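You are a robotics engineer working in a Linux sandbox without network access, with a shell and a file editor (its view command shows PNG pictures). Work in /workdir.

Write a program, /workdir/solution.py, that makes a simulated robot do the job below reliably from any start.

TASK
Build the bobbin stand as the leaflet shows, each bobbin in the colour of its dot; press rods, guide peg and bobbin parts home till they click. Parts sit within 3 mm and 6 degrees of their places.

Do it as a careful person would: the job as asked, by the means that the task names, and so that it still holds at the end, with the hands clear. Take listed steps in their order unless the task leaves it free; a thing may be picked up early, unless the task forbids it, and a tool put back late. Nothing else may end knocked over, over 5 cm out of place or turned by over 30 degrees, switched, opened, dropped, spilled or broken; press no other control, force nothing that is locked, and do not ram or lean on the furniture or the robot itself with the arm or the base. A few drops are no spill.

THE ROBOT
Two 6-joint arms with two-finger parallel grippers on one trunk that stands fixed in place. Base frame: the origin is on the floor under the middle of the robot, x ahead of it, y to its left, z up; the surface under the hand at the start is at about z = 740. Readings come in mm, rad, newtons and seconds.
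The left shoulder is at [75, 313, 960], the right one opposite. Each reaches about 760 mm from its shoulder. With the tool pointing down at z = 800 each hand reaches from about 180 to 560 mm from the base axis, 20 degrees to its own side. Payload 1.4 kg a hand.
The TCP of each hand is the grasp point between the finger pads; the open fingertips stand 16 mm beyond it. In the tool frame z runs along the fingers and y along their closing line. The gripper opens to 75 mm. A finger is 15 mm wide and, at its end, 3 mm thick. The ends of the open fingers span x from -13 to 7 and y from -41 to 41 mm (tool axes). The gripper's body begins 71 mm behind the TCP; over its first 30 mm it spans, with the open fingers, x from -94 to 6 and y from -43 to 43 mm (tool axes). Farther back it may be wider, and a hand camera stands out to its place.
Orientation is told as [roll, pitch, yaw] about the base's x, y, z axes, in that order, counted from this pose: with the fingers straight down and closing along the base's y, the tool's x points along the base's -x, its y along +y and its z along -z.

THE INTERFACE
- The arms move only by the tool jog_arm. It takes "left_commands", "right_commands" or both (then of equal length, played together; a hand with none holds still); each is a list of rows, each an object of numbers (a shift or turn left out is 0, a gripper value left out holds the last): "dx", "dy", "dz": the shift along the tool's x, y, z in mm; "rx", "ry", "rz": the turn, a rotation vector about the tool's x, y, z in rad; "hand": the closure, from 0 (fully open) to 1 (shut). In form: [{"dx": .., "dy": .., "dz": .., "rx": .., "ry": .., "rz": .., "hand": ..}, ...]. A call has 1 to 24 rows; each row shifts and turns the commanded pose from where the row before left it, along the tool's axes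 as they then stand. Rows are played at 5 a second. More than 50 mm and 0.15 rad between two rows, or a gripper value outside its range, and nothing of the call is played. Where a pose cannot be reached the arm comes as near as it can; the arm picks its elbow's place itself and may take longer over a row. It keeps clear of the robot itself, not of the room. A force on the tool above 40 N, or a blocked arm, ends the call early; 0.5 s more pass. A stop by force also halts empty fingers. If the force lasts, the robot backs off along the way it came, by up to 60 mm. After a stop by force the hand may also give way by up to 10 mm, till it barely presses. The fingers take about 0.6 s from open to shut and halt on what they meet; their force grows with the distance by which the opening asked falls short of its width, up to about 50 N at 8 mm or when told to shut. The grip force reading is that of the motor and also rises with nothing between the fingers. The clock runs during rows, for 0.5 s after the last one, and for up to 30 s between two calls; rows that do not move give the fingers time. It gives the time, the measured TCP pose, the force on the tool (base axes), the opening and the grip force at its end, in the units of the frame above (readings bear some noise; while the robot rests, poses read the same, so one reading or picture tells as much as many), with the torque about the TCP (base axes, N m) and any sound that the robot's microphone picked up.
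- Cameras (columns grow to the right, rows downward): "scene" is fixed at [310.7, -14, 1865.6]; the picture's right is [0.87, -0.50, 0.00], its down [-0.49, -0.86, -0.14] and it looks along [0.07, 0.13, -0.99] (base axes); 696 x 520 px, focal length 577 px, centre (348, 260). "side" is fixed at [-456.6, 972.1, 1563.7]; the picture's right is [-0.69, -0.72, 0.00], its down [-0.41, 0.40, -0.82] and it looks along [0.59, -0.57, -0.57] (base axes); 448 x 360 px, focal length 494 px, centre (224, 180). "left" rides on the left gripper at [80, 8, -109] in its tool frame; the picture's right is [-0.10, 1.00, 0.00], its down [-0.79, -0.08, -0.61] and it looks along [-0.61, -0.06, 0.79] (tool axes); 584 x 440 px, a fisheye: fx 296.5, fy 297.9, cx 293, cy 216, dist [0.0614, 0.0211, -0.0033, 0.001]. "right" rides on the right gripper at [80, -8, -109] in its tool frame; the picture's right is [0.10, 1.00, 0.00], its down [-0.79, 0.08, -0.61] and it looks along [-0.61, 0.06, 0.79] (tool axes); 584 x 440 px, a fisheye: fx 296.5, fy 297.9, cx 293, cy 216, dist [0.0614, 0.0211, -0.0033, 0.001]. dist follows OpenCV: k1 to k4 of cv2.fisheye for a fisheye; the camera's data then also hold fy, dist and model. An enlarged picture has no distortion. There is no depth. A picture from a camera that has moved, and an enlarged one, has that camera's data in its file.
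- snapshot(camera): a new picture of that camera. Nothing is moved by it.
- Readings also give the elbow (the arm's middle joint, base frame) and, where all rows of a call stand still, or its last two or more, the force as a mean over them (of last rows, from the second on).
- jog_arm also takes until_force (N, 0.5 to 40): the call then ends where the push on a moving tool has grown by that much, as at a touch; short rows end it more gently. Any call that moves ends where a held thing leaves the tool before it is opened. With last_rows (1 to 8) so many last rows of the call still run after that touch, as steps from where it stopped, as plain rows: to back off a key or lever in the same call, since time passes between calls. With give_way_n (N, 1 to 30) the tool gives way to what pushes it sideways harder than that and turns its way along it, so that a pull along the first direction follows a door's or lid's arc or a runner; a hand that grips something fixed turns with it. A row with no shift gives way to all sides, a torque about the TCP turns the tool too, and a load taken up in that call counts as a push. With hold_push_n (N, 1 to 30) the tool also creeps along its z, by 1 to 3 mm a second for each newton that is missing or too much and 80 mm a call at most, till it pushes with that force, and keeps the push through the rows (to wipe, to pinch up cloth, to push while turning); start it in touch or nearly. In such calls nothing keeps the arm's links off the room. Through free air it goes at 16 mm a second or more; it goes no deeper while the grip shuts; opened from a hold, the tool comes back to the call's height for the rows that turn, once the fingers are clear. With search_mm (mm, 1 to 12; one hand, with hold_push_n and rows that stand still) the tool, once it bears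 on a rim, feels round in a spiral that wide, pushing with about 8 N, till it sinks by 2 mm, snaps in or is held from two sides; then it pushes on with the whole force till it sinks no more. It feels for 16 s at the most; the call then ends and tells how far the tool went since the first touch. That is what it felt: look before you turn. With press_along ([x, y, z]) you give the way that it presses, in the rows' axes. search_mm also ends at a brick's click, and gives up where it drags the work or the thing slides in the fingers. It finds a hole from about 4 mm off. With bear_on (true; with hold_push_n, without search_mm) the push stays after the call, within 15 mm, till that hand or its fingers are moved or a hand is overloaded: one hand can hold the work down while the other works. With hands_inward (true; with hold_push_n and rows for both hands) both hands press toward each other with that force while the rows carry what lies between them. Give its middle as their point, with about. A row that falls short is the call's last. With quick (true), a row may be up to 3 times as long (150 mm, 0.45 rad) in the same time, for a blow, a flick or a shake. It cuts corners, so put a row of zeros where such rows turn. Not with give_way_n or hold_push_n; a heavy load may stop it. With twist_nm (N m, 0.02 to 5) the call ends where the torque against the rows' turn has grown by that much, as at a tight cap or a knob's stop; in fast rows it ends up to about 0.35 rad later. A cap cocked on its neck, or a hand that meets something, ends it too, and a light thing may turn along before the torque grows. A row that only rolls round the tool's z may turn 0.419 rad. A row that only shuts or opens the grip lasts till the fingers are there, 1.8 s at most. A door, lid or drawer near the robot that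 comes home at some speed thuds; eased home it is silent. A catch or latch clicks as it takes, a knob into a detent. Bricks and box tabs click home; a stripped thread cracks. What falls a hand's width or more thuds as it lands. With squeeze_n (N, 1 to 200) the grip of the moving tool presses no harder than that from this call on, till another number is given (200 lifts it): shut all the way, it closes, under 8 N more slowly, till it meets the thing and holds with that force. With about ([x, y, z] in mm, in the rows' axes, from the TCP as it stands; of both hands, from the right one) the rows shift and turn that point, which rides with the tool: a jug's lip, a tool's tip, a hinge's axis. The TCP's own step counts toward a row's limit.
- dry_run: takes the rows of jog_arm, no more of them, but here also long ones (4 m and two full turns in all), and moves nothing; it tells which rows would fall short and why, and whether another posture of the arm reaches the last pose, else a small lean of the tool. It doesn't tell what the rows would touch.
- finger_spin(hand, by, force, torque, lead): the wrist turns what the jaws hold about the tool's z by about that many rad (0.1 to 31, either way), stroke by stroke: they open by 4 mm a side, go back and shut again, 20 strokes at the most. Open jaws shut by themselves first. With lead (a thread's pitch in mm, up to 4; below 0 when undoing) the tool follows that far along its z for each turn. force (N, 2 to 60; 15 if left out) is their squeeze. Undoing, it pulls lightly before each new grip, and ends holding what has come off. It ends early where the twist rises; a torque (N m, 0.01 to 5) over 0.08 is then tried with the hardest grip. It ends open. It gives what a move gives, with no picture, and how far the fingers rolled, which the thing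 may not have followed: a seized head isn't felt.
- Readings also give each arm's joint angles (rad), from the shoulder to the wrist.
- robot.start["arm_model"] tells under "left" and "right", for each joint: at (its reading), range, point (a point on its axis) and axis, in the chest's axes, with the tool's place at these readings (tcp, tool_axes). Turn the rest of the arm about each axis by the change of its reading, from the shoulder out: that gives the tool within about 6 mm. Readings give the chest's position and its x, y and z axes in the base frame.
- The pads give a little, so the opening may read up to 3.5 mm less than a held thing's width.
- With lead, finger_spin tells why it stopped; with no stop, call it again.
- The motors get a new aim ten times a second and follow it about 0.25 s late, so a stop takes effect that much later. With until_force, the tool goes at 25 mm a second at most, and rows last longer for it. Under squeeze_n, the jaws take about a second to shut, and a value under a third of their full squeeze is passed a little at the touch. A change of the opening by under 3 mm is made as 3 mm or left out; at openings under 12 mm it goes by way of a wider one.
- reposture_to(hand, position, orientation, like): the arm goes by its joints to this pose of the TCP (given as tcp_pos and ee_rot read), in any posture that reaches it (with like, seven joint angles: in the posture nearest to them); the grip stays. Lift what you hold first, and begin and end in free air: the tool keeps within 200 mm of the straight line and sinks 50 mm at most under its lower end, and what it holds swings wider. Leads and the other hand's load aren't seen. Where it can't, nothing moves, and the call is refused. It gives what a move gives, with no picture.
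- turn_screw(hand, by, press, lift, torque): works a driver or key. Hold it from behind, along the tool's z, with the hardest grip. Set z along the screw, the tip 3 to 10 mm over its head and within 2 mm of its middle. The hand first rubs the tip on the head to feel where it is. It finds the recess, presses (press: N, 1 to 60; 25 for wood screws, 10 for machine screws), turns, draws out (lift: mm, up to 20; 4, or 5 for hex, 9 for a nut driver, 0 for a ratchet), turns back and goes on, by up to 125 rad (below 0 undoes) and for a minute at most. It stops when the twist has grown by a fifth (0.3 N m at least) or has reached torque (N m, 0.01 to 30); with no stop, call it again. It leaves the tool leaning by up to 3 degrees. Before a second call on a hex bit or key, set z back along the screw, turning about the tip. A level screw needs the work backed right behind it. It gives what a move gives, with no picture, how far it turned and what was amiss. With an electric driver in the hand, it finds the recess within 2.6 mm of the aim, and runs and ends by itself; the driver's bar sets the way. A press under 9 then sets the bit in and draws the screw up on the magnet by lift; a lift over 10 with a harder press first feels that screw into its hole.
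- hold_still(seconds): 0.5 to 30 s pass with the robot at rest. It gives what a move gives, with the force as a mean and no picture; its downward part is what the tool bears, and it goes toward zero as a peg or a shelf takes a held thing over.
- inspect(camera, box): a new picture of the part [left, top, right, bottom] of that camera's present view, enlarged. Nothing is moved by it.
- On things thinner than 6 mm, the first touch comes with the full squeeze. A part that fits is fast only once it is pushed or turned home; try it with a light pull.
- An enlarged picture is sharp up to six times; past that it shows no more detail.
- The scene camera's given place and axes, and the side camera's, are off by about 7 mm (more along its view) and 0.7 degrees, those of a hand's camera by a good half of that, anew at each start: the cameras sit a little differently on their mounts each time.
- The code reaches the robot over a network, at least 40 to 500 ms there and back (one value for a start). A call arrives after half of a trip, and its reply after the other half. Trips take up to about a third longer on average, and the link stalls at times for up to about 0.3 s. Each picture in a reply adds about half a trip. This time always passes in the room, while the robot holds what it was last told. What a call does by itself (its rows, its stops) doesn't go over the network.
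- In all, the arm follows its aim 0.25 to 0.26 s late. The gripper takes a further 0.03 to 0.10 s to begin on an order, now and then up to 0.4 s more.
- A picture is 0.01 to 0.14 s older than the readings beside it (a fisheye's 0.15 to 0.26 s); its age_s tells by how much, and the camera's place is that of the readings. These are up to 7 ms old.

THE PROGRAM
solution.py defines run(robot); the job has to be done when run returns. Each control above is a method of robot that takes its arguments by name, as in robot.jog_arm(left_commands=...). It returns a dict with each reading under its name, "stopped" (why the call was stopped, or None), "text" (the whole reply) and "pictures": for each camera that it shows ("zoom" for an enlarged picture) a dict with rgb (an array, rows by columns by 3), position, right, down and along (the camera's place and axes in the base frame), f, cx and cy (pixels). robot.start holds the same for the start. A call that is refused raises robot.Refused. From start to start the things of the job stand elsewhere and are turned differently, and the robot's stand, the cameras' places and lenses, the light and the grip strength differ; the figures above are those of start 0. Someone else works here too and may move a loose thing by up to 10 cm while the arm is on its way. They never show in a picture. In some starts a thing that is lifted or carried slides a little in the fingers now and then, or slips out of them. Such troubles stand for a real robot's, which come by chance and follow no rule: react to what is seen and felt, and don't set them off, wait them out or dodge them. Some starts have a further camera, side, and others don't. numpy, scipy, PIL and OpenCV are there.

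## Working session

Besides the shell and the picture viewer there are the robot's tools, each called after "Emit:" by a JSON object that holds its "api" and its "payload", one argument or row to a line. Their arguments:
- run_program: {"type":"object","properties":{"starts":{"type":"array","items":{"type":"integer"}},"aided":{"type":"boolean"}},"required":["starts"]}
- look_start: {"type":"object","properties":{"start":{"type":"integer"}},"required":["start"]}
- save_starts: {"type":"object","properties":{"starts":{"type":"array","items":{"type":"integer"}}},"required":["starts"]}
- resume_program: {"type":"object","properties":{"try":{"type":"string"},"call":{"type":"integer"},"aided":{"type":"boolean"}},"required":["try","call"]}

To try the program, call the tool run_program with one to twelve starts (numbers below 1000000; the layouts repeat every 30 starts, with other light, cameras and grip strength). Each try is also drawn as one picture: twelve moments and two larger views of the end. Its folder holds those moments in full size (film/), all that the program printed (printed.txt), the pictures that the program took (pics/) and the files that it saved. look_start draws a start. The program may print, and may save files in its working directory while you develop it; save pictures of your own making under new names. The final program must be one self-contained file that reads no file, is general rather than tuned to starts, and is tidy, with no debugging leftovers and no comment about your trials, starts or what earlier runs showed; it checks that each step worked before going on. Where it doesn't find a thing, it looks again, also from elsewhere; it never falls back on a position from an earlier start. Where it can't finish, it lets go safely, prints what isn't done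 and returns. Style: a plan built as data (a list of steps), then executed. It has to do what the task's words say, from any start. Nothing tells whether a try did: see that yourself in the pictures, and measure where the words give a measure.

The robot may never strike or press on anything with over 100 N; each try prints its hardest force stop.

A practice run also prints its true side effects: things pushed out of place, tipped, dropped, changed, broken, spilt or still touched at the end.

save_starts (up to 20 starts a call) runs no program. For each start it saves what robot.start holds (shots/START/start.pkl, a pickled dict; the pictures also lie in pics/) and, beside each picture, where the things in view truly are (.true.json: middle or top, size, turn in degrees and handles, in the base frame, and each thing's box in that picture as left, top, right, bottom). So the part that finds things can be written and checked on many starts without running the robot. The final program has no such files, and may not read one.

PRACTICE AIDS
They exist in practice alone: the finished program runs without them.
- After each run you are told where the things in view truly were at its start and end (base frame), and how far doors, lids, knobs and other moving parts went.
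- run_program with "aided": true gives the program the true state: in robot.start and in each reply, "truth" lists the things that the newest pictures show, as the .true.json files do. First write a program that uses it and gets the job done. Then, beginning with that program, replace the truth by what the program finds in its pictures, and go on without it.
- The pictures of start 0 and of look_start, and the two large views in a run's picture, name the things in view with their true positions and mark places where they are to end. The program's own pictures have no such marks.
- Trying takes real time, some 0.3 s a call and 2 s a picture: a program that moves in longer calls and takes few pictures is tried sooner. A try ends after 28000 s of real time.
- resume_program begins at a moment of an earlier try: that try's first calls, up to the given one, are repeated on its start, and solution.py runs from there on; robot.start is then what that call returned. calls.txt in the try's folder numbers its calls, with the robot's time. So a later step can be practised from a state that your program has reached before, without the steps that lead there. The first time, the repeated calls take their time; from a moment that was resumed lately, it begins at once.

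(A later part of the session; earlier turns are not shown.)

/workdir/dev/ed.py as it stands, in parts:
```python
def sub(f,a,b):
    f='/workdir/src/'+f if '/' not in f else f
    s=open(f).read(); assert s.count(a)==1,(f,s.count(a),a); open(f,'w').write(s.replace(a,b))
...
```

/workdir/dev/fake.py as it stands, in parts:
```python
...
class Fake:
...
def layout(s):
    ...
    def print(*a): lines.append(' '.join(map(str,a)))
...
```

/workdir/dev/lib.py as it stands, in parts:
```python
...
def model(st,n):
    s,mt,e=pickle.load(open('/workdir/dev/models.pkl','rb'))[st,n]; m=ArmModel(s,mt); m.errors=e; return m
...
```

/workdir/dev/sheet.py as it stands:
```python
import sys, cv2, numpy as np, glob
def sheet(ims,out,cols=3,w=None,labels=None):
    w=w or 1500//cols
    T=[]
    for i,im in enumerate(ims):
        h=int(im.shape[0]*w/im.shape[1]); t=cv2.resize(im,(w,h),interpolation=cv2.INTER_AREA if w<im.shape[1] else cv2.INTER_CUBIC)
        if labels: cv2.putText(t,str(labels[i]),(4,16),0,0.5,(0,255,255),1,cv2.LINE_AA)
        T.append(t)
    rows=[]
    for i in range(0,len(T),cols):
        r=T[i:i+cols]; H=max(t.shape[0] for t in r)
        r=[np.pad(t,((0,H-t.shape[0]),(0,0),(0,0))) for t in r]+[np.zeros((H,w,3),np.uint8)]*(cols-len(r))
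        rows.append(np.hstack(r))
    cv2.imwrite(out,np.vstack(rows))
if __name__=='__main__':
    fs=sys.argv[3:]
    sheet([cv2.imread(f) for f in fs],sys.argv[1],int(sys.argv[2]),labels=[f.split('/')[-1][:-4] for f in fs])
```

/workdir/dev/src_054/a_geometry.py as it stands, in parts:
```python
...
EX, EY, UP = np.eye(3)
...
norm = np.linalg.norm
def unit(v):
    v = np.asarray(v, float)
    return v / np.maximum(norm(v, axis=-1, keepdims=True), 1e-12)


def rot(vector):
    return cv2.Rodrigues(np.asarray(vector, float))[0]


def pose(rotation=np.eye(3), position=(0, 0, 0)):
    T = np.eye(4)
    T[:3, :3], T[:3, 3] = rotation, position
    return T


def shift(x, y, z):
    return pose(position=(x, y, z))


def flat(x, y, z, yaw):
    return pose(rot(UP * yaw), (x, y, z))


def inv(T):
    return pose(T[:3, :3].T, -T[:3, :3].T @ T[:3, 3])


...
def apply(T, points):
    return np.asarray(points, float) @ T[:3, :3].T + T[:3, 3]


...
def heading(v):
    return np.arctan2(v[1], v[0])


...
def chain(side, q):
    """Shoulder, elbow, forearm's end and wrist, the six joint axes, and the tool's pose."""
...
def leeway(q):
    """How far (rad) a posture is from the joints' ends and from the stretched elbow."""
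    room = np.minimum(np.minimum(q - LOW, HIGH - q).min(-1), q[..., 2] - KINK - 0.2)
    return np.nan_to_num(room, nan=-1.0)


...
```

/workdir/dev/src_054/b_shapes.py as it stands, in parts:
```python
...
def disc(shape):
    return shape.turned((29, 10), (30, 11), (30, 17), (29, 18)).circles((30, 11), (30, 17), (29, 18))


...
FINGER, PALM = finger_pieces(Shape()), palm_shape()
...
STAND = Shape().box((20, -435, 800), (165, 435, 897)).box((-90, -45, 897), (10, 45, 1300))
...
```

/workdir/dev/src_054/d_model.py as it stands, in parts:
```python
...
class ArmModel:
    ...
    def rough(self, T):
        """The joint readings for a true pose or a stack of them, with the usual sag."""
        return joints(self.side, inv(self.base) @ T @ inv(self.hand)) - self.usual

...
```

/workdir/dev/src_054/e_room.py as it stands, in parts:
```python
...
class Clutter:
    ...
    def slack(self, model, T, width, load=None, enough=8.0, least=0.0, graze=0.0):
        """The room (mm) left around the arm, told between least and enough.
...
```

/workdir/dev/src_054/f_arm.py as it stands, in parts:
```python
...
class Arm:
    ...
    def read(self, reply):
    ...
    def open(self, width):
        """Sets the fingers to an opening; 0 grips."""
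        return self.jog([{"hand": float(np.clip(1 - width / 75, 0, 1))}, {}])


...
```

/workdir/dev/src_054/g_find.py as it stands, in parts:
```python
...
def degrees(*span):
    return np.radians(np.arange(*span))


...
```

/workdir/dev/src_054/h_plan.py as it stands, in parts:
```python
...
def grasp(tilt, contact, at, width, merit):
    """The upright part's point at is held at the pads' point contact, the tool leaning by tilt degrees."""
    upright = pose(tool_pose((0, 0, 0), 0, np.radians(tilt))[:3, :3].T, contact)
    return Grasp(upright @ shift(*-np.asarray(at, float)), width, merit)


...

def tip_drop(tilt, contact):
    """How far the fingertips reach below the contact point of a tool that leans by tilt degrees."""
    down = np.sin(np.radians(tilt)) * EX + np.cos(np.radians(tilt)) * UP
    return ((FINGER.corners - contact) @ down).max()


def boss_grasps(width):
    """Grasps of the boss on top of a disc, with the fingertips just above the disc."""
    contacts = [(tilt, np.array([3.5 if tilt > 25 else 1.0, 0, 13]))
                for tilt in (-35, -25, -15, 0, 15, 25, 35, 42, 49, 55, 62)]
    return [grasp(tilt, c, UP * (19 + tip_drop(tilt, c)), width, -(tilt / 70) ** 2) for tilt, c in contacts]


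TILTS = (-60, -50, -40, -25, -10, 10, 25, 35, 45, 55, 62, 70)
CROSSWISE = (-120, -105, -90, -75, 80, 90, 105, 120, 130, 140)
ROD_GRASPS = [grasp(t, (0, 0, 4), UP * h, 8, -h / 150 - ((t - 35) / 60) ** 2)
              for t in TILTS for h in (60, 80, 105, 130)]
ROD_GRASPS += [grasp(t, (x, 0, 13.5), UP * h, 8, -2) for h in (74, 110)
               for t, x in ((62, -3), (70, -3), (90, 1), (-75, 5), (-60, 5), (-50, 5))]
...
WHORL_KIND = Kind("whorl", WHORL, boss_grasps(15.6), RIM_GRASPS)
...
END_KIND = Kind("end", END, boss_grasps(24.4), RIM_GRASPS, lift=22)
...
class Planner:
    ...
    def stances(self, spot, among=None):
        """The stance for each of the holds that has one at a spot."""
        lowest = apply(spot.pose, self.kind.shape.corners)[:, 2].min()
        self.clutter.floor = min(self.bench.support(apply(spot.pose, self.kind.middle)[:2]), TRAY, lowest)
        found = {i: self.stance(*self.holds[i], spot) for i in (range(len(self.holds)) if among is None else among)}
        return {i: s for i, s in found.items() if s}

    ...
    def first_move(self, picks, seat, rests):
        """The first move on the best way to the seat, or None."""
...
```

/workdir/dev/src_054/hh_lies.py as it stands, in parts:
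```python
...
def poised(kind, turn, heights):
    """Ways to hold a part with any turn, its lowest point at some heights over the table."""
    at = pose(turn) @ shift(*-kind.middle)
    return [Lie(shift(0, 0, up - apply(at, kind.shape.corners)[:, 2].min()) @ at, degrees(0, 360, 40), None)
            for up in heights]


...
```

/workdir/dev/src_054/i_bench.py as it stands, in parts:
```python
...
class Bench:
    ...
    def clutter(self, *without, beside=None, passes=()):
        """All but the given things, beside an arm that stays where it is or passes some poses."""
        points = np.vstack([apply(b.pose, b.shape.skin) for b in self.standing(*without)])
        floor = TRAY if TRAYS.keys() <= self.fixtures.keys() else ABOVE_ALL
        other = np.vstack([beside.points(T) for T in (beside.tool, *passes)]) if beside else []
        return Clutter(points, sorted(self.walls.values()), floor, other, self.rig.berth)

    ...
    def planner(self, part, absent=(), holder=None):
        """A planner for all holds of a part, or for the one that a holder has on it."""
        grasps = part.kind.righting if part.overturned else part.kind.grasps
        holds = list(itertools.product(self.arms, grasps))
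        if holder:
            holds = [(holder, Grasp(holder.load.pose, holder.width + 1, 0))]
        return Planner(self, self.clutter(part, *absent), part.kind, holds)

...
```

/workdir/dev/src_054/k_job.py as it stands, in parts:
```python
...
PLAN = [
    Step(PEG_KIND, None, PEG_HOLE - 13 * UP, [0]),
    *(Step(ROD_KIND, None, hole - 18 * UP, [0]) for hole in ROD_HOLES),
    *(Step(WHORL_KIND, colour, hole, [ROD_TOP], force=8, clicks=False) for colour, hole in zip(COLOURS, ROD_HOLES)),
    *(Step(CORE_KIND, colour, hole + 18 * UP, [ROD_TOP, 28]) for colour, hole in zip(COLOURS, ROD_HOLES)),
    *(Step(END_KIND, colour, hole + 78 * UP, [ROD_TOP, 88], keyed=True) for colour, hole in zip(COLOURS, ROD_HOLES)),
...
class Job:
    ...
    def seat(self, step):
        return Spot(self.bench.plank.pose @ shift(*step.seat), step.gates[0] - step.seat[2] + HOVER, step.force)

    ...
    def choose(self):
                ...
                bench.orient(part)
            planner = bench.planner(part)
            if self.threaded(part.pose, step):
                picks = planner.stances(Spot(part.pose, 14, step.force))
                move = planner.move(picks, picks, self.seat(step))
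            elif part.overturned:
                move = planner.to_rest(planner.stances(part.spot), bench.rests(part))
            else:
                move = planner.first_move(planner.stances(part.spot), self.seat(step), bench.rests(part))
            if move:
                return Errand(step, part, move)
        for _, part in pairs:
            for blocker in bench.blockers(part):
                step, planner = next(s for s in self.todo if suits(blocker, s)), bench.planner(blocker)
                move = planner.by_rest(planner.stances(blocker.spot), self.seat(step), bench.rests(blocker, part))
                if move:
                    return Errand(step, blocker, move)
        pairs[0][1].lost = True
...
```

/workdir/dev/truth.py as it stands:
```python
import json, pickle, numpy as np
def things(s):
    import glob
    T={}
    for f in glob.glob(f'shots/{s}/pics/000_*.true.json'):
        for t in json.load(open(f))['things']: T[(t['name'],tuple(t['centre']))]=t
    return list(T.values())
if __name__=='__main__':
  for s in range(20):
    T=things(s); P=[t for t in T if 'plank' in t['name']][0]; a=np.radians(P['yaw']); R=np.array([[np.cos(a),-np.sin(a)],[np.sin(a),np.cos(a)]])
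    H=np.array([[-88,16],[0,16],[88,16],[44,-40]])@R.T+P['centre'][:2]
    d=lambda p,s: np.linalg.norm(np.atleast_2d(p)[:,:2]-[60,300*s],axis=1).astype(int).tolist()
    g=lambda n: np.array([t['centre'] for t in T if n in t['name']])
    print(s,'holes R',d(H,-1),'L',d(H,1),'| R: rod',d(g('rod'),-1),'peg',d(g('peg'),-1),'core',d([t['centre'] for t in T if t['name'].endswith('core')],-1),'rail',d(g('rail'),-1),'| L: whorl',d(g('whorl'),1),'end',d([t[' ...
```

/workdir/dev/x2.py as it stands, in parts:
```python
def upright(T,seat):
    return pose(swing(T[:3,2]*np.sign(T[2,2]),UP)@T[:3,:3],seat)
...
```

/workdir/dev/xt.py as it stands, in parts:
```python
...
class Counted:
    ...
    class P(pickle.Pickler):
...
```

```bash
cd /workdir && cat > dev/p22.py <<'E'
import sys
sys.argv=['x']
exec(open('dev/fake.py').read().split("if __name__")[0])
r,job=layout(22); b=job.bench
part=[p for p in b.parts if p.kind is END_KIND and p.colour=='orange'][0]
print(part.pose, part.middle, b.fixtures['stand'].pose[:3,3], b.fixtures['left'].pose)
arm=b.arms[0]
cl=b.clutter(part); cl.floor=735
body=apply(b.fixtures['stand'].pose,STAND.skin)
for g,t in zip(END_KIND.grasps,(-35, -25, -15, 0, 15, 25, 35, 42, 49, 55, 62)):
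    tools=part.pose@END_KIND.turns@inv(g.pose)
    for i,T in enumerate(tools):
        path=np.array([T,shift(0,0,22)@T,T@shift(0,0,-25),T@shift(0,0,-50)])
        q=arm.model.rough(path); lw=leeway(q)
        if lw[0]>-0.05:
            s=[round(cl.slack(arm.model,P,33,enough=20,least=-50,graze=9)) for P in path]
            if min(s)>-15: print(t,i,lw.round(2),s,round(abs(T[2,1]),2),T[:3,2].round(2),q[0].round(2))
E
timeout 300 python dev/p22.py; grep -n '"stand"' src/*.py; grep -n "true_pose" -A14 dev/lib.py | head -40
```

```text
[[  0.78  -0.57  -0.26 198.84]
 [  0.63   0.71   0.32 305.26]
 [  0.    -0.41   0.91 742.3 ]
 [  0.     0.     0.     1.  ]] [195. 310. 756.] [0. 0. 0.] [[  0.   -1.    0.  354.5]
 [  1.    0.    0.  388.5]
 [  0.    0.    1.  740. ]
 [  0.    0.    0.    1. ]]
-35 0 [0.76 0.68 0.65 0.54] [-9, 4, 2, 8] 0.41 [-0.24 -0.62 -0.75] [-0.61  0.69  2.28  0.77  1.19 -0.18]
-35 1 [0.75 0.68 0.64 0.53] [-9, -1, -3, 3] 0.4 [-0.17 -0.69 -0.71] [-0.7   0.73  2.27  0.78  1.15 -0.12]
-35 2 [0.76 0.68 0.64 0.53] [-9, -8, -6, -6] 0.38 [-0.1  -0.74 -0.67] [-0.79  0.77  2.27  0.78  1.11 -0.06]
-35 26 [0.31 0.34 0.35 0.41] [-14, -14, -14, -11] 0.07 [-0.04  0.2  -0.98] [ 0.38  0.11  2.75  0.36  1.74 -0.65]
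-35 27 [0.38 0.41 0.42 0.48] [-5, -5, -4, -3] 0.0 [-0.12  0.15 -0.98] [ 0.27  0.17  2.68  0.43  1.68 -0.61]
-35 28 [0.45 0.47 0.49 0.55] [-5, 2, 3, 7] 0.07 [-0.19  0.08 -0.98] [ 0.16  0.22  2.61  0.48  1.62 -0.57]
-35 29 [0.51 0.53 0.56 0.62] [-5, 7, 10, 15] 0.14 [-0.25  0.   -0.97] [ 0.06  0.28  2.55  0.54  1.56 -0.53]
-35 30 [0.57 0.59 0.62 0.68] [-6, 10, 13, 19] 0.2 [-0.3  -0.09 -0.95] [-0.04  0.34  2.49  0.59  1.5  -0.48]
-35 31 [0.62 0.64 0.68 0.67] [-7, 9, 10, 16] 0.26 [-0.33 -0.18 -0.93] [-0.14  0.41  2.43  0.63  1.44 -0.44]
-35 32 [0.67 0.68 0.72 0.63] [-7, 3, 9, 12] 0.31 [-0.34 -0.27 -0.9 ] [-0.24  0.47  2.39  0.67  1.39 -0.39]
-35 33 [0.71 0.71 0.71 0.6 ] [-7, 8, 7, 17] 0.35 [-0.34 -0.37 -0.86] [-0.33  0.53  2.35  0.71  1.33 -0.34]
-35 34 [0.74 0.71 0.68 0.57] [-9, 7, 7, 20] 0.38 [-0.32 -0.46 -0.83] [-0.42  0.58  2.32  0.74  1.28 -0.29]
-35 35 [0.76 0.69 0.66 0.55] [-9, 7, 6, 20] 0.4 [-0.29 -0.54 -0.79] [-0.51  0.64  2.29  0.76  1.24 -0.24]
-25 0 [0.62 0.62 0.67 0.68] [-11, -2, 0, 1] 0.41 [-0.1  -0.55 -0.83] [-0.64  0.51  2.44  0.61  1.18 -0.14]
-25 1 [0.62 0.62 0.68 0.67] [-10, -8, -7, -5] 0.4 [-0.05 -0.6  -0.8 ] [-0.72  0.56  2.43  0.61  1.15 -0.07]
-25 27 [0.26 0.3  0.31 0.36] [-14, -10, -10, -10] 0.0 [-0.01  0.01 -1.  ] [ 0.16 -0.01  2.79  0.34  1.58 -0.73]
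-25 28 [0.32 0.36 0.37 0.43] [-14, -5, -4, -4] 0.07 [-0.06 -0.04 -1.  ] [ 0.06  0.05  2.73  0.39  1.53 -0.67]
-25 29 [0.38 0.41 0.43 0.49] [-14, 1, 3, 4] 0.14 [-0.11 -0.1  -0.99] [-0.03  0.12  2.67  0.43  1.48 -0.61]
-25 30 [0.43 0.46 0.48 0.54] [-14, 1, 2, 13] 0.2 [-0.14 -0.16 -0.98] [-0.12  0.18  2.62  0.47  1.43 -0.54]
-25 31 [0.48 0.51 0.53 0.59] [-14, 1, 3, 11] 0.26 [-0.17 -0.23 -0.96] [-0.21  0.25  2.57  0.51  1.38 -0.48]
-25 32 [0.52 0.54 0.57 0.63] [-13, -1, 3, 5] 0.31 [-0.18 -0.3  -0.94] [-0.3   0.31  2.53  0.54  1.34 -0.41]
-25 33 [0.56 0.57 0.61 0.67] [-12, -11, -6, 2] 0.35 [-0.17 -0.37 -0.91] [-0.38  0.36  2.5   0.56  1.3  -0.35]
-25 34 [0.58 0.6  0.64 0.7 ] [-12, -3, 2, 3] 0.38 [-0.16 -0.43 -0.89] [-0.47  0.42  2.47  0.59  1.26 -0.28]
-25 35 [0.6  0.61 0.66 0.69] [-11, 1, 1, 9] 0.4 [-0.13 -0.5  -0.86] [-0.55  0.47  2.45  0.6   1.22 -0.21]
-15 0 [0.46 0.47 0.5  0.56] [-14, -14, -14, -14] 0.41 [ 0.05 -0.47 -0.88] [-0.67  0.34  2.6   0.45  1.17 -0.1 ]
-15 29 [0.26 0.3  0.31 0.37] [-9, -10, -10, -7] 0.14 [ 0.04 -0.19 -0.98] [-0.15 -0.03  2.79  0.34  1.38 -0.71]
-15 30 [0.3  0.34 0.35 0.41] [-11, -10, -8, -3] 0.2 [ 0.02 -0.23 -0.97] [-0.22  0.03  2.75  0.36  1.35 -0.62]
-15 31 [0.34 0.38 0.39 0.45] [-12, -7, -7, 5] 0.26 [ 0.   -0.27 -0.96] [-0.3   0.09  2.71  0.39  1.31 -0.53]
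-15 32 [0.38 0.41 0.43 0.48] [-14, -11, -6, 0] 0.31 [-0.   -0.31 -0.95] [-0.37  0.15  2.68  0.41  1.28 -0.45]
src/i_bench.py:63:        self.plank, self.fixtures, self.flops = None, {"stand": Body(STAND, np.eye(4))}, []
src/i_bench.py:95:        body = apply(self.fixtures["stand"].pose, STAND.skin)
src/i_bench.py:333:        self.fixtures["stand"].pose = shift(*np.mean([a.model.values[:2] for a in self.arms if a.model.looks], 0), 0)
src/i_bench.py:340:        covers = [b for b in (self.fixtures["stand"], self.fixtures["leaflet"], self.plank)]
```

```bash
cd /workdir && cat > dev/p22.py <<'E'
import sys
sys.argv=['x']
exec(open('dev/fake.py').read().split("if __name__")[0])
r,job=layout(22); b=job.bench
v=b.scene
def back(u,z):
    p=r.start['pictures']['scene']; d=np.array(p['along'])+np.array(p['right'])*(u[0]-p['cx'])/p['f']+np.array(p['down'])*(u[1]-p['cy'])/p['f']
    o=np.array(p['position']); return o+d*(z-o[2])/d[2]
C=np.array([back(u,752) for u in [(421,171),(561,147),(599,332),(456,359)]]); off=np.array([269,467,0])-back((540,178),774); off[2]=0
print(C+off,off, back((444,151),770)+off)
print('stand edge',[ (back(u,897)+off).round() for u in [(521,108),(440,122),(300,146),(100,180)]], [ (back(u,z)+off).round() for u in [(522,118)] for z in (800,830,860)])
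c=C.mean(0)+off; b.fixtures['left'].pose=flat(*c[:2],740,heading(C[1]-C[0]))
part=[p for p in b.parts if p.kind is END_KIND and p.colour=='orange'][0]
for tiltdir in (0,):
  part.pose=shift(195,310,756)@pose(rot(np.radians(24)*np.array([0,-1,0])))@shift(0,0,-15)
  arm=b.arms[0]
  cl=b.clutter(part); cl.floor=738
  body=apply(b.fixtures['stand'].pose,STAND.skin)
  c2=b.clutter(part,b.fixtures['stand']); c2.floor=738
  for g,t in zip(END_KIND.grasps,(-35, -25, -15, 0, 15, 25, 35, 42, 49, 55, 62)):
    tools=part.pose@END_KIND.turns@inv(g.pose)
    for i,T in enumerate(tools):
        path=np.array([T,shift(0,0,22)@T,T@shift(0,0,-25),T@shift(0,0,-50)])
        q=arm.model.rough(path); lw=leeway(q)
        if lw[0]>-0.05:
            s=[round(cl.slack(arm.model,P,33,enough=20,least=-50,graze=9)) for P in path]
            s2=[round(c2.slack(arm.model,P,33,enough=20,least=-50,graze=9)) for P in path]
            if min(s)>-25: print(t,i,lw.round(2),s,s2,round(abs(T[2,1]),2),T[:3,2].round(2),q[0].round(2))
E
timeout 300 python dev/p22.py; ls runs/054_start22/pics | tail -40 | grep png; tail -30 runs/054_start22/calls.txt | cut -c1-160
```

```text
[[213.35 271.29 752.  ]
 [218.18 523.05 752.  ]
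 [548.14 515.93 752.  ]
 [546.34 264.54 752.  ]] [-2.04 27.37  0.  ] [190.01 314.79 770.  ]
stand edge [array([176., 420., 897.]), array([173., 293., 897.]), array([169.,  74., 897.]), array([ 163., -237.,  897.])] [array([166., 451., 800.]), array([174., 440., 830.]), array([182., 430., 860.])]
-35 0 [0.47 0.5  0.52 0.58] [-4, -16, -12, -10] [2, -16, -12, -10] 0.0 [-0.19  0.   -0.98] [-0.05  0.24  2.58  0.49  1.58 -0.05]
-35 1 [0.48 0.5  0.53 0.58] [-4, -15, -11, -9] [3, -15, -11, -9] 0.07 [-0.18 -0.1  -0.98] [-0.17  0.25  2.58  0.49  1.51 -0.02]
-35 2 [0.48 0.5  0.53 0.59] [-6, -15, -10, -9] [3, -15, -10, -9] 0.14 [-0.16 -0.2  -0.97] [-0.29  0.26  2.58  0.49  1.43  0.  ]
-35 3 [0.48 0.5  0.52 0.58] [-8, -16, -11, -10] [3, -16, -11, -10] 0.2 [-0.12 -0.29 -0.95] [-0.41  0.28  2.58  0.48  1.36  0.03]
-35 4 [0.47 0.49 0.52 0.58] [-10, -16, -12, -12] [3, -16, -12, -12] 0.26 [-0.07 -0.37 -0.93] [-0.53  0.31  2.58  0.48  1.29  0.05]
-35 5 [0.46 0.47 0.51 0.57] [-12, -16, -14, -14] [4, -16, -14, -14] 0.31 [-0.   -0.44 -0.9 ] [-0.65  0.34  2.59  0.46  1.22  0.08]
-35 6 [0.45 0.46 0.49 0.55] [-19, -18, -19, -19] [4, -16, -15, -17] 0.35 [ 0.07 -0.5  -0.86] [-0.76  0.38  2.61  0.45  1.16  0.11]
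-35 32 [0.42 0.44 0.47 0.53] [-10, -17, -17, -23] [3, -17, -17, -23] 0.26 [-0.07  0.37 -0.93] [ 0.44  0.28  2.63  0.43  1.88 -0.15]
-35 33 [0.44 0.46 0.49 0.55] [-7, -17, -17, -19] [2, -17, -17, -19] 0.2 [-0.12  0.29 -0.95] [ 0.31  0.26  2.61  0.45  1.8  -0.12]
-35 34 [0.46 0.48 0.5  0.56] [-6, -17, -16, -15] [2, -17, -16, -15] 0.14 [-0.16  0.2  -0.97] [ 0.19  0.24  2.6   0.47  1.73 -0.1 ]
-35 35 [0.47 0.49 0.51 0.57] [-4, -17, -13, -12] [2, -17, -13, -12] 0.07 [-0.18  0.1  -0.98] [ 0.07  0.24  2.59  0.48  1.66 -0.07]
-15 31 [0.09 0.14 0.14 0.2 ] [-21, -20, -21, -21] [12, 1, 0, -18] 0.31 [ 0.24  0.2  -0.95] [ 0.49 -0.14  2.96  0.16  1.86 -0.36]
-15 32 [0.11 0.16 0.16 0.22] [-19, -20, -20, -21] [12, -5, -5, -20] 0.26 [ 0.21  0.17 -0.96] [ 0.38 -0.15  2.94  0.18  1.8  -0.3 ]
960_scene.png
961_scene.png
964_left.png
966_left.png
968_left.png
970_left.png
972_left.png
974_left.png
976_left.png
978_left.png
979_zoom.png
982_left.png
983_zoom.png
984_scene.png
987_left.png
989_left.png
992_left.png
994_left.png
996_left.png
998_left.png
1171 2062.2 s jog_arm
1172 2062.3 s snapshot
1173 2062.5 s inspect
1174 2068.6 s snapshot
1175 2069.8 s jog_arm
1176 2072.1 s jog_arm
1177 2072.2 s snapshot
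1178 2074.6 s jog_arm
1179 2074.8 s snapshot
1180 2080.7 s jog_arm
1181 2081.6 s jog_arm
1182 2081.7 s snapshot
1183 2085.2 s jog_arm
1184 2085.3 s snapshot
1185 2088.1 s jog_arm
1186 2088.2 s snapshot
1187 2092.9 s jog_arm
1188 2093.1 s snapshot
1189 2095.8 s jog_arm
1190 2096.0 s snapshot
1191 2106.1 s jog_arm
1192 2106.3 s snapshot
1193 2106.5 s inspect
1194 2113.2 s jog_arm
1195 2117.1 s jog_arm
1196 2117.2 s snapshot
1197 2117.5 s inspect
1198 2127.9 s jog_arm
1199 2128.9 s jog_arm
1200 2130.2 s jog_arm
```

```bash
cd /workdir && cat src/hh_lies.py | sed -n 1,69p; sed -n 108,119p src/i_bench.py; cat > dev/p22b.py <<'E'
exec(open('dev/p22.py').read().split("for tiltdir")[0])
b.fixtures['stand'].pose=shift(8,0,0)
def drop(t,c,reach=45):
    d=np.sin(np.radians(t))*EX+np.cos(np.radians(t))*UP; P=FINGER.corners-c
    return (P[norm(P,axis=1)<reach]@d).max()
part.pose=shift(195,310,756)@pose(rot(np.radians(24)*unit(np.array([-0.3,-1,0]))))@shift(0,0,-15)
arm=b.arms[0]
cl=b.clutter(part); cl.floor=738
c2=b.clutter(part,b.fixtures['stand']); c2.floor=738
c=np.array([1.,0,13])
G=[(f'boss{t}',grasp(t,c,UP*(19+drop(t,c)),24.4,0)) for t in (-35,-40,-44,-48,-54)]
G+=[(f'rim{t}',grasp(t,c,UP*14,60,0)) for t in (-35,-45,-55,-62)]
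for t,g in G:
    tools=part.pose@END_KIND.turns@inv(g.pose)
    for i,T in enumerate(tools):
        path=np.array([T,shift(0,0,22)@T,T@shift(0,0,-25),T@shift(0,0,-50)])
        q=arm.model.rough(path); lw=leeway(q)
        if lw[0]>-0.05:
            s=[round(cl.slack(arm.model,P,g.width+8,enough=20,least=-50,graze=9)) for P in path]
            s2=[round(c2.slack(arm.model,P,g.width+8,enough=20,least=-50,graze=9)) for P in path]
            if min(s)>-4: print(t,i,lw.round(2),s,s2,round(abs(T[2,1]),2),T[:3,2].round(2),q[0].round(2))
E
timeout 300 python dev/p22b.py | tail -n +6
```

```text
# ------------------------------------------------------ how loose parts rest

Lie = namedtuple("Lie", "pose yaws template")
ON_SIDE = pose(rot(EY * np.pi / 2))
HUB, DISC_FACE, AROUND_DISC = ring(8.5, n=8), ring(24), ring(37)
LIES = {
    WHORL_KIND: [Lie(np.eye(4), [0],
                     [(None, 762, DISC_FACE, 1), (None, 762, AROUND_DISC, -0.8), ("white", 774, HUB, -0.7)])],
    END_KIND: [Lie(np.eye(4), [0],
                   [(None, 762, DISC_FACE, 0.75), (None, 762, AROUND_DISC, -0.8), ("white", 774, HUB, 0.35)])],
    CORE_KIND: [Lie(np.eye(4), [0], [(None, 805, ring(12.5), 1), (None, 805, ring(26), -1)]),
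                Lie(shift(-35, 0, 16.5) @ ON_SIDE, degrees(0, 180, 7.5),
                    [(None, 762, np.r_[patch(22, 11, 5, 3), patch(31, 6, 2, 2)], 1),
                     (None, 762, border(41, 23, 6, 3), -1)])],
    PEG_KIND: [Lie(shift(-30, 0, 9) @ ON_SIDE, degrees(0, 360, 10),
                   [("ivory", 756,
                     np.r_[patch(4, 5, 2, 2, (-11, 0)), patch(3, 5, 2, 2, (23, 0)), patch(6, 2, 3, 2, (6, 0))], 1),
                    ("ivory", 756, border(31, 15, 7, 2, (5, 0)), -1)])],
    RAIL_KIND: [Lie(np.eye(4), degrees(0, 180, 2),
                    [("beech", 762, patch(101, 7, 14, 2), 1), ("beech", 762, patch(95, 20, 10, 2), -0.6),
                     ("beech", 762, patch(113, 5, 2, 2), -0.4)])],
    ROD_KIND: [Lie(shift(-74, 0, 4) @ ON_SIDE, degrees(0, 180, 2),
                   [("steel", 748, patch(70, 1.5, 14, 2), 1), ("steel", 748, border(84, 12, 10, 1), -1)])]}


def raised(lie, up):
    return Lie(shift(0, 0, up) @ lie.pose, lie.yaws,
               [(what, height + up, *rest) for what, height, *rest in lie.template])


# How a part may also come to lie after a fall: a disc on its rim, the peg or a rod on an end,
# a long part across other things.
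ON_RIM = Lie(shift(-DISC_MIDDLE, 0, 30) @ ON_SIDE, degrees(0, 180, 10),
             [(None, 774, patch(1, 22, 2, 7), 1), (None, 774, border(27, 40, 4, 4), -1)])
PEG_ON_END = Lie(np.eye(4), [0], [("ivory", 792, ring(5), 1), ("ivory", 792, ring(19), -1)])
ROD_ON_END = Lie(np.eye(4), [0], [("steel", 891, ring(1.5), 0.65), ("steel", 891, ring(12), -1)])
ODD_LIES = {WHORL_KIND: [ON_RIM], END_KIND: [ON_RIM], PEG_KIND: [PEG_ON_END], CORE_KIND: [],
            ROD_KIND: [ROD_ON_END, raised(*LIES[ROD_KIND], 26)],
            RAIL_KIND: [raised(*LIES[RAIL_KIND], up) for up in (13, 26)]}

# Other ways in which a part may lie when, from above, it seems to lie in the first one.
TUMBLED = [hinged(DISC_MIDDLE, (x, y, 0)) @ hinged(DISC_MIDDLE, EX * flip)
           for flip in (0, np.pi) for x, y in [(0, 0), *ring(0.45, n=6)]]
VARIANTS = {
    WHORL_KIND: TUMBLED, END_KIND: TUMBLED, CORE_KIND: [np.eye(4)],
    RAIL_KIND: [shift(along, 0, 0) @ roll for along in (0, -13, 13, -26, 26) for roll in ROLLS],
    PEG_KIND: [shift(0, 0, along) @ hinged(37, EX * flip) for along in (0, -12, 12) for flip in (0, np.pi)],
    ROD_KIND: [np.eye(4),
               *(hinged(74 + 74 * np.sign(pitch), EY * pitch) for pitch in (-0.3, -0.18, -0.07, 0.07, 0.18, 0.3))]}


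def poised(kind, turn, heights):
    """Ways to hold a part with any turn, its lowest point at some heights over the table."""
    at = pose(turn) @ shift(*-kind.middle)
    return [Lie(shift(0, 0, up - apply(at, kind.shape.corners)[:, 2].min()) @ at, degrees(0, 360, 40), None)
            for up in heights]


def righting(kind, at):
    """Ways to let go of an overturned part, leaning so far that it tips over the right way.

    The rail has to bear on its edge for that. A disc that cannot be leant so far is only moved.
    """
    if kind is RAIL_KIND:
        return poised(kind, rot(EX * (angle(at[:3, 2], UP) - 1.05)), [-4])
    upside_down = poised(kind, rot(EY * np.pi), [0])[0]._replace(yaws=[0])
    return [*poised(kind, rot(EY * np.radians(72)), (2, 10, 18, 26, 34)), upside_down]
            effort[norm(spots - clear_of.middle[:2], axis=1) < 170] = np.inf
        for _ in range(12):
            if np.isinf(effort).all():
                return
            x, y = spots[effort.argmin()]
            effort[norm(spots - (x, y), axis=1) < 70] = np.inf
            for lie in lies or (righting(part.kind, part.pose) if part.overturned else LIES[part.kind]):
                for yaw in degrees(0, 360, 40)[:len(lie.yaws)]:
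                    at = flat(x, y, self.support((x, y)), yaw) @ lie.pose
                    if part.shape.gap(apply(inv(at), points), 12) >= 12:
                        yield Spot(at, part.kind.lift)

boss-40 0 [0.58 0.6  0.63 0.69] [-2, -2, 5, 7] [5, -2, 5, 7] 0.12 [-0.29 -0.1  -0.95] [-0.12  0.36  2.48  0.58  1.5  -0.18]
boss-40 1 [0.6  0.61 0.65 0.69] [-3, 2, 9, 11] [9, 2, 9, 11] 0.18 [-0.29 -0.22 -0.93] [-0.24  0.39  2.45  0.6   1.43 -0.15]
boss-44 0 [0.64 0.65 0.7  0.66] [0, 7, 15, 17] [10, 7, 15, 17] 0.12 [-0.36 -0.1  -0.93] [-0.11  0.43  2.41  0.64  1.51 -0.17]
boss-44 1 [0.66 0.67 0.72 0.64] [-1, 11, 18, 20] [10, 11, 19, 20] 0.18 [-0.35 -0.22 -0.91] [-0.23  0.47  2.39  0.66  1.44 -0.15]
boss-44 2 [0.68 0.69 0.73 0.63] [-3, 9, 15, 17] [9, 14, 20, 20] 0.24 [-0.33 -0.34 -0.88] [-0.34  0.5   2.38  0.68  1.37 -0.14]
boss-44 34 [0.59 0.6  0.64 0.7 ] [2, -3, 4, 7] [4, -3, 4, 7] 0.02 [-0.32  0.14 -0.94] [ 0.12  0.39  2.47  0.59  1.67 -0.2 ]
boss-44 35 [0.62 0.63 0.67 0.68] [3, 2, 10, 12] [10, 2, 10, 12] 0.05 [-0.35  0.02 -0.94] [ 0.    0.41  2.44  0.62  1.59 -0.19]
boss-48 0 [0.7  0.71 0.72 0.61] [4, 12, 20, 20] [10, 15, 20, 20] 0.12 [-0.42 -0.1  -0.9 ] [-0.11  0.5   2.35  0.7   1.52 -0.17]
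boss-48 1 [0.72 0.72 0.7  0.59] [1, 13, 20, 20] [10, 18, 20, 20] 0.18 [-0.42 -0.22 -0.88] [-0.22  0.53  2.33  0.72  1.45 -0.15]
boss-48 2 [0.74 0.71 0.68 0.57] [1, 10, 17, 18] [9, 20, 20, 20] 0.24 [-0.39 -0.35 -0.85] [-0.34  0.57  2.32  0.74  1.37 -0.14]
boss-48 3 [0.75 0.7  0.67 0.56] [-2, 6, 13, 15] [8, 20, 19, 20] 0.3 [-0.34 -0.46 -0.82] [-0.45  0.61  2.3   0.75  1.3  -0.13]
boss-48 33 [0.62 0.63 0.67 0.67] [3, -1, 8, 11] [8, -1, 8, 11] 0.09 [-0.32  0.28 -0.91] [ 0.25  0.45  2.44  0.62  1.75 -0.19]
boss-48 34 [0.65 0.66 0.7  0.65] [6, 5, 14, 16] [11, 5, 14, 16] 0.02 [-0.38  0.16 -0.91] [ 0.13  0.46  2.41  0.65  1.68 -0.19]
boss-48 35 [0.68 0.69 0.73 0.63] [5, 9, 17, 20] [11, 11, 19, 20] 0.05 [-0.41  0.03 -0.91] [ 0.01  0.47  2.38  0.68  1.6  -0.18]
boss-54 0 [0.74 0.65 0.63 0.52] [8, 9, 20, 20] [12, 20, 20, 20] 0.12 [-0.52 -0.09 -0.85] [-0.09  0.59  2.27  0.8   1.53 -0.16]
boss-54 1 [0.71 0.63 0.61 0.5 ] [6, 11, 20, 20] [11, 20, 20, 20] 0.18 [-0.51 -0.23 -0.83] [-0.21  0.62  2.25  0.82  1.46 -0.16]
boss-54 2 [0.7  0.62 0.59 0.48] [4, 8, 18, 19] [10, 20, 20, 20] 0.24 [-0.48 -0.36 -0.8 ] [-0.32  0.66  2.23  0.84  1.38 -0.15]
boss-54 3 [0.68 0.61 0.57 0.47] [1, 6, 14, 16] [8, 20, 19, 20] 0.3 [-0.43 -0.49 -0.76] [-0.44  0.7   2.22  0.85  1.31 -0.15]
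boss-54 4 [0.67 0.6  0.56 0.46] [-3, 3, -1, 10] [-1, 11, -1, 10] 0.34 [-0.35 -0.6  -0.72] [-0.55  0.74  2.21  0.87  1.24 -0.14]
boss-54 32 [0.67 0.67 0.73 0.61] [2, 2, 8, 11] [14, 5, 16, 18] 0.16 [-0.33  0.43 -0.84] [ 0.39  0.54  2.39  0.69  1.85 -0.16]
boss-54 33 [0.7  0.71 0.7  0.59] [8, 3, 12, 16] [15, 11, 20, 20] 0.09 [-0.41  0.32 -0.86] [ 0.26  0.54  2.35  0.72  1.77 -0.16]
boss-54 34 [0.73 0.7  0.67 0.56] [12, 5, 15, 19] [14, 16, 20, 20] 0.02 [-0.46  0.19 -0.87] [ 0.14  0.55  2.32  0.75  1.69 -0.16]
boss-54 35 [0.76 0.67 0.65 0.54] [12, 7, 17, 20] [13, 20, 20, 20] 0.05 [-0.5   0.05 -0.86] [ 0.02  0.57  2.29  0.78  1.61 -0.16]
rim-55 0 [0.76 0.68 0.65 0.54] [-3, 16, 12, 20] [-3, 16, 12, 20] 0.12 [-0.53 -0.09 -0.84] [-0.08  0.67  2.22  0.78  1.53 -0.15]
rim-55 1 [0.73 0.66 0.63 0.52] [-3, 14, 10, 20] [-3, 14, 10, 20] 0.18 [-0.52 -0.23 -0.82] [-0.2   0.7   2.2   0.8   1.45 -0.15]
rim-55 2 [0.72 0.64 0.61 0.51] [-3, 10, 8, 20] [-3, 12, 8, 20] 0.24 [-0.49 -0.36 -0.79] [-0.31  0.74  2.19  0.82  1.38 -0.14]
rim-55 33 [0.75 0.74 0.73 0.62] [-3, 6, 13, 14] [1, 18, 14, 20] 0.09 [-0.42  0.32 -0.85] [ 0.27  0.63  2.31  0.7   1.77 -0.16]
rim-55 34 [0.78 0.73 0.7  0.59] [-1, 11, 10, 20] [-1, 18, 10, 20] 0.02 [-0.48  0.19 -0.86] [ 0.15  0.63  2.28  0.73  1.69 -0.16]
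rim-55 35 [0.78 0.7  0.67 0.57] [-2, 16, 13, 20] [-2, 16, 13, 20] 0.05 [-0.52  0.05 -0.85] [ 0.03  0.65  2.25  0.76  1.61 -0.16]
rim-62 0 [0.65 0.58 0.54 0.44] [-3, 10, 2, 8] [-3, 10, 2, 8] 0.12 [-0.63 -0.08 -0.77] [-0.07  0.79  2.11  0.89  1.54 -0.15]
rim-62 32 [0.76 0.68 0.65 0.54] [-2, 3, 11, 14] [-2, 15, 14, 20] 0.16 [-0.43  0.49 -0.76] [ 0.39  0.75  2.23  0.78  1.86 -0.12]
rim-62 33 [0.73 0.65 0.62 0.52] [-1, 9, 6, 18] [-1, 9, 6, 18] 0.09 [-0.51  0.37 -0.78] [ 0.27  0.75  2.2   0.81  1.78 -0.13]
```

```bash
cd /workdir && python - <<'E'
exec(open('dev/ed.py').read())
sub('src/h_plan.py','''def tip_drop(tilt, contact):
    """How far the fingertips reach below the contact point of a tool that leans by tilt degrees."""
    down = np.sin(np.radians(tilt)) * EX + np.cos(np.radians(tilt)) * UP
    return ((FINGER.corners - contact) @ down).max()
''','''def tip_drop(tilt, contact, within=np.inf):
    """How far the fingers, within some mm of the contact point, reach below it when the tool leans by tilt degrees."""
    down, corners = np.sin(np.radians(tilt)) * EX + np.cos(np.radians(tilt)) * UP, FINGER.corners - contact
    return (corners[norm(corners, axis=1) < within] @ down).max()
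''')
sub('src/h_plan.py','''    """Grasps of the boss on top of a disc, with the fingertips just above the disc."""
    contacts = [(tilt, np.array([3.5 if tilt > 25 else 1.0, 0, 13]))
                for tilt in (-35, -25, -15, 0, 15, 25, 35, 42, 49, 55, 62)]
    return [grasp(tilt, c, UP * (19 + tip_drop(tilt, c)), width, -(tilt / 70) ** 2) for tilt, c in contacts]
''','''    """Grasps of the boss on top of a disc, with the fingertips just above the disc.

    The makeshifts lean so far back that they can fetch a disc from right in front of the robot's stand.
    """
    contacts = [(tilt, np.array([3.5 if tilt > 25 else 1.0, 0, 13]))
                for tilt in (-35, -25, -15, 0, 15, 25, 35, 42, 49, 55, 62)]
    firm = [grasp(tilt, c, UP * (19 + tip_drop(tilt, c)), width, -(tilt / 70) ** 2) for tilt, c in contacts]
    makeshifts = [grasp(tilt, (-1.5, 0, 10), UP * (19 + tip_drop(tilt, (-1.5, 0, 10), 40)), width, tilt / 40)
                  for tilt in (-44, -49, -54)]
    return firm + [g._replace(firm=False) for g in makeshifts]
''')
sub('src/hh_lies.py','''def righting(kind, at):''','''def aslant(kind):
    """Ways to let go of a disc that cannot be held level so low down, leaning so little that it settles upright."""
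    return poised(kind, rot(EY * 0.11), [0]) if kind in (WHORL_KIND, END_KIND) else []


def righting(kind, at):''')
sub('src/k_job.py','''                move = planner.first_move(planner.stances(part.spot), self.seat(step), bench.rests(part))
''','''                rests = itertools.chain(bench.rests(part), *(bench.rests(part, lies=[lie]) for lie in aslant(kind)))
                move = planner.first_move(planner.stances(part.spot), self.seat(step), rests)
''')
E
./build.py dev/xt.py; cat > dev/p22c.py <<'E'
exec(open('dev/p22.py').read().split("for tiltdir")[0])
b.fixtures['stand'].pose=shift(8,0,0)
step=[s for s in PLAN if s.kind is END_KIND and s.colour=='orange'][0]
print(len(END_KIND.grasps),len(WHORL_KIND.grasps))
for x in (200,195,190,185):
  for d in ((-.3,-1,0),(-.8,-1,0),(0.2,-1,0)):
    part.pose=shift(x,310,756)@pose(rot(np.radians(24)*unit(np.array(d))))@shift(0,0,-15)
    t0=time.time(); pl=b.planner(part); picks=pl.stances(part.spot)
    rests=itertools.chain(b.rests(part), *(b.rests(part, lies=[lie]) for lie in aslant(END_KIND)))
    m=pl.first_move(picks,job.seat(step),rests)
    print(x,d,{i:round(s.score,1) for i,s in picks.items()},m and (round(m.score,1),[i for i,g in enumerate(END_KIND.grasps) if g is m.grasp],m.pick.opening,m.target.pose[:3,3],m.target.pose[2,2].round(3)),round(time.time()-t0,1))
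E
timeout 500 python dev/p22c.py | tail -n +6
```

```text
2605 lines
14 14
200 (-0.3, -1, 0) {11: np.float64(-1.0), 12: np.float64(-0.0), 13: np.float64(-0.0)} (np.float64(-2.3), [11], 48.4, array([300., 190., 740.]), np.float64(1.0)) 6.5
200 (-0.8, -1, 0) {11: np.float64(-1.2), 12: np.float64(-0.1), 13: np.float64(-0.0)} (np.float64(-2.5), [11], 48.4, array([300., 190., 740.]), np.float64(1.0)) 5.6
200 (0.2, -1, 0) {11: np.float64(-0.8), 12: np.float64(-0.0), 13: np.float64(-0.0)} (np.float64(-2.1), [11], 48.4, array([300., 190., 740.]), np.float64(1.0)) 5.4
195 (-0.3, -1, 0) {12: np.float64(-0.0), 13: np.float64(-0.0)} (np.float64(-1.8), [12], 48.4, array([301.55, 109.44, 740.72]), np.float64(0.994)) 4.4
195 (-0.8, -1, 0) {11: np.float64(-1.3), 12: np.float64(-0.2), 13: np.float64(-0.2)} (np.float64(-2.6), [11], 48.4, array([300., 190., 740.]), np.float64(1.0)) 5.6
195 (0.2, -1, 0) {11: np.float64(-1.1), 12: np.float64(-0.0), 13: np.float64(-0.0)} (np.float64(-2.4), [11], 48.4, array([300., 190., 740.]), np.float64(1.0)) 5.8
190 (-0.3, -1, 0) {12: np.float64(-0.2), 13: np.float64(-0.3)} (np.float64(-2.0), [12], 48.4, array([301.55, 109.44, 740.72]), np.float64(0.994)) 4.4
190 (-0.8, -1, 0) {11: np.float64(-1.6), 12: np.float64(-1.1), 13: np.float64(-0.9)} (np.float64(-2.9), [11], 38.4, array([300., 110., 740.]), np.float64(1.0)) 4.1
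190 (0.2, -1, 0) {12: np.float64(-0.1), 13: np.float64(-0.3)} (np.float64(-1.9), [12], 48.4, array([301.55, 109.44, 740.72]), np.float64(0.994)) 4.7
185 (-0.3, -1, 0) {12: np.float64(-1.1), 13: np.float64(-1.7)} (np.float64(-2.8), [12], 48.4, array([301.55, 109.44, 740.72]), np.float64(0.994)) 4.5
185 (-0.8, -1, 0) {13: np.float64(-2.1)} (np.float64(-3.9), [13], 48.4, array([301.55, 110.56, 740.72]), np.float64(0.994)) 4.4
185 (0.2, -1, 0) {12: np.float64(-0.9)} (np.float64(-2.7), [12], 48.4, array([301.55, 109.44, 740.72]), np.float64(0.994)) 4.7
```

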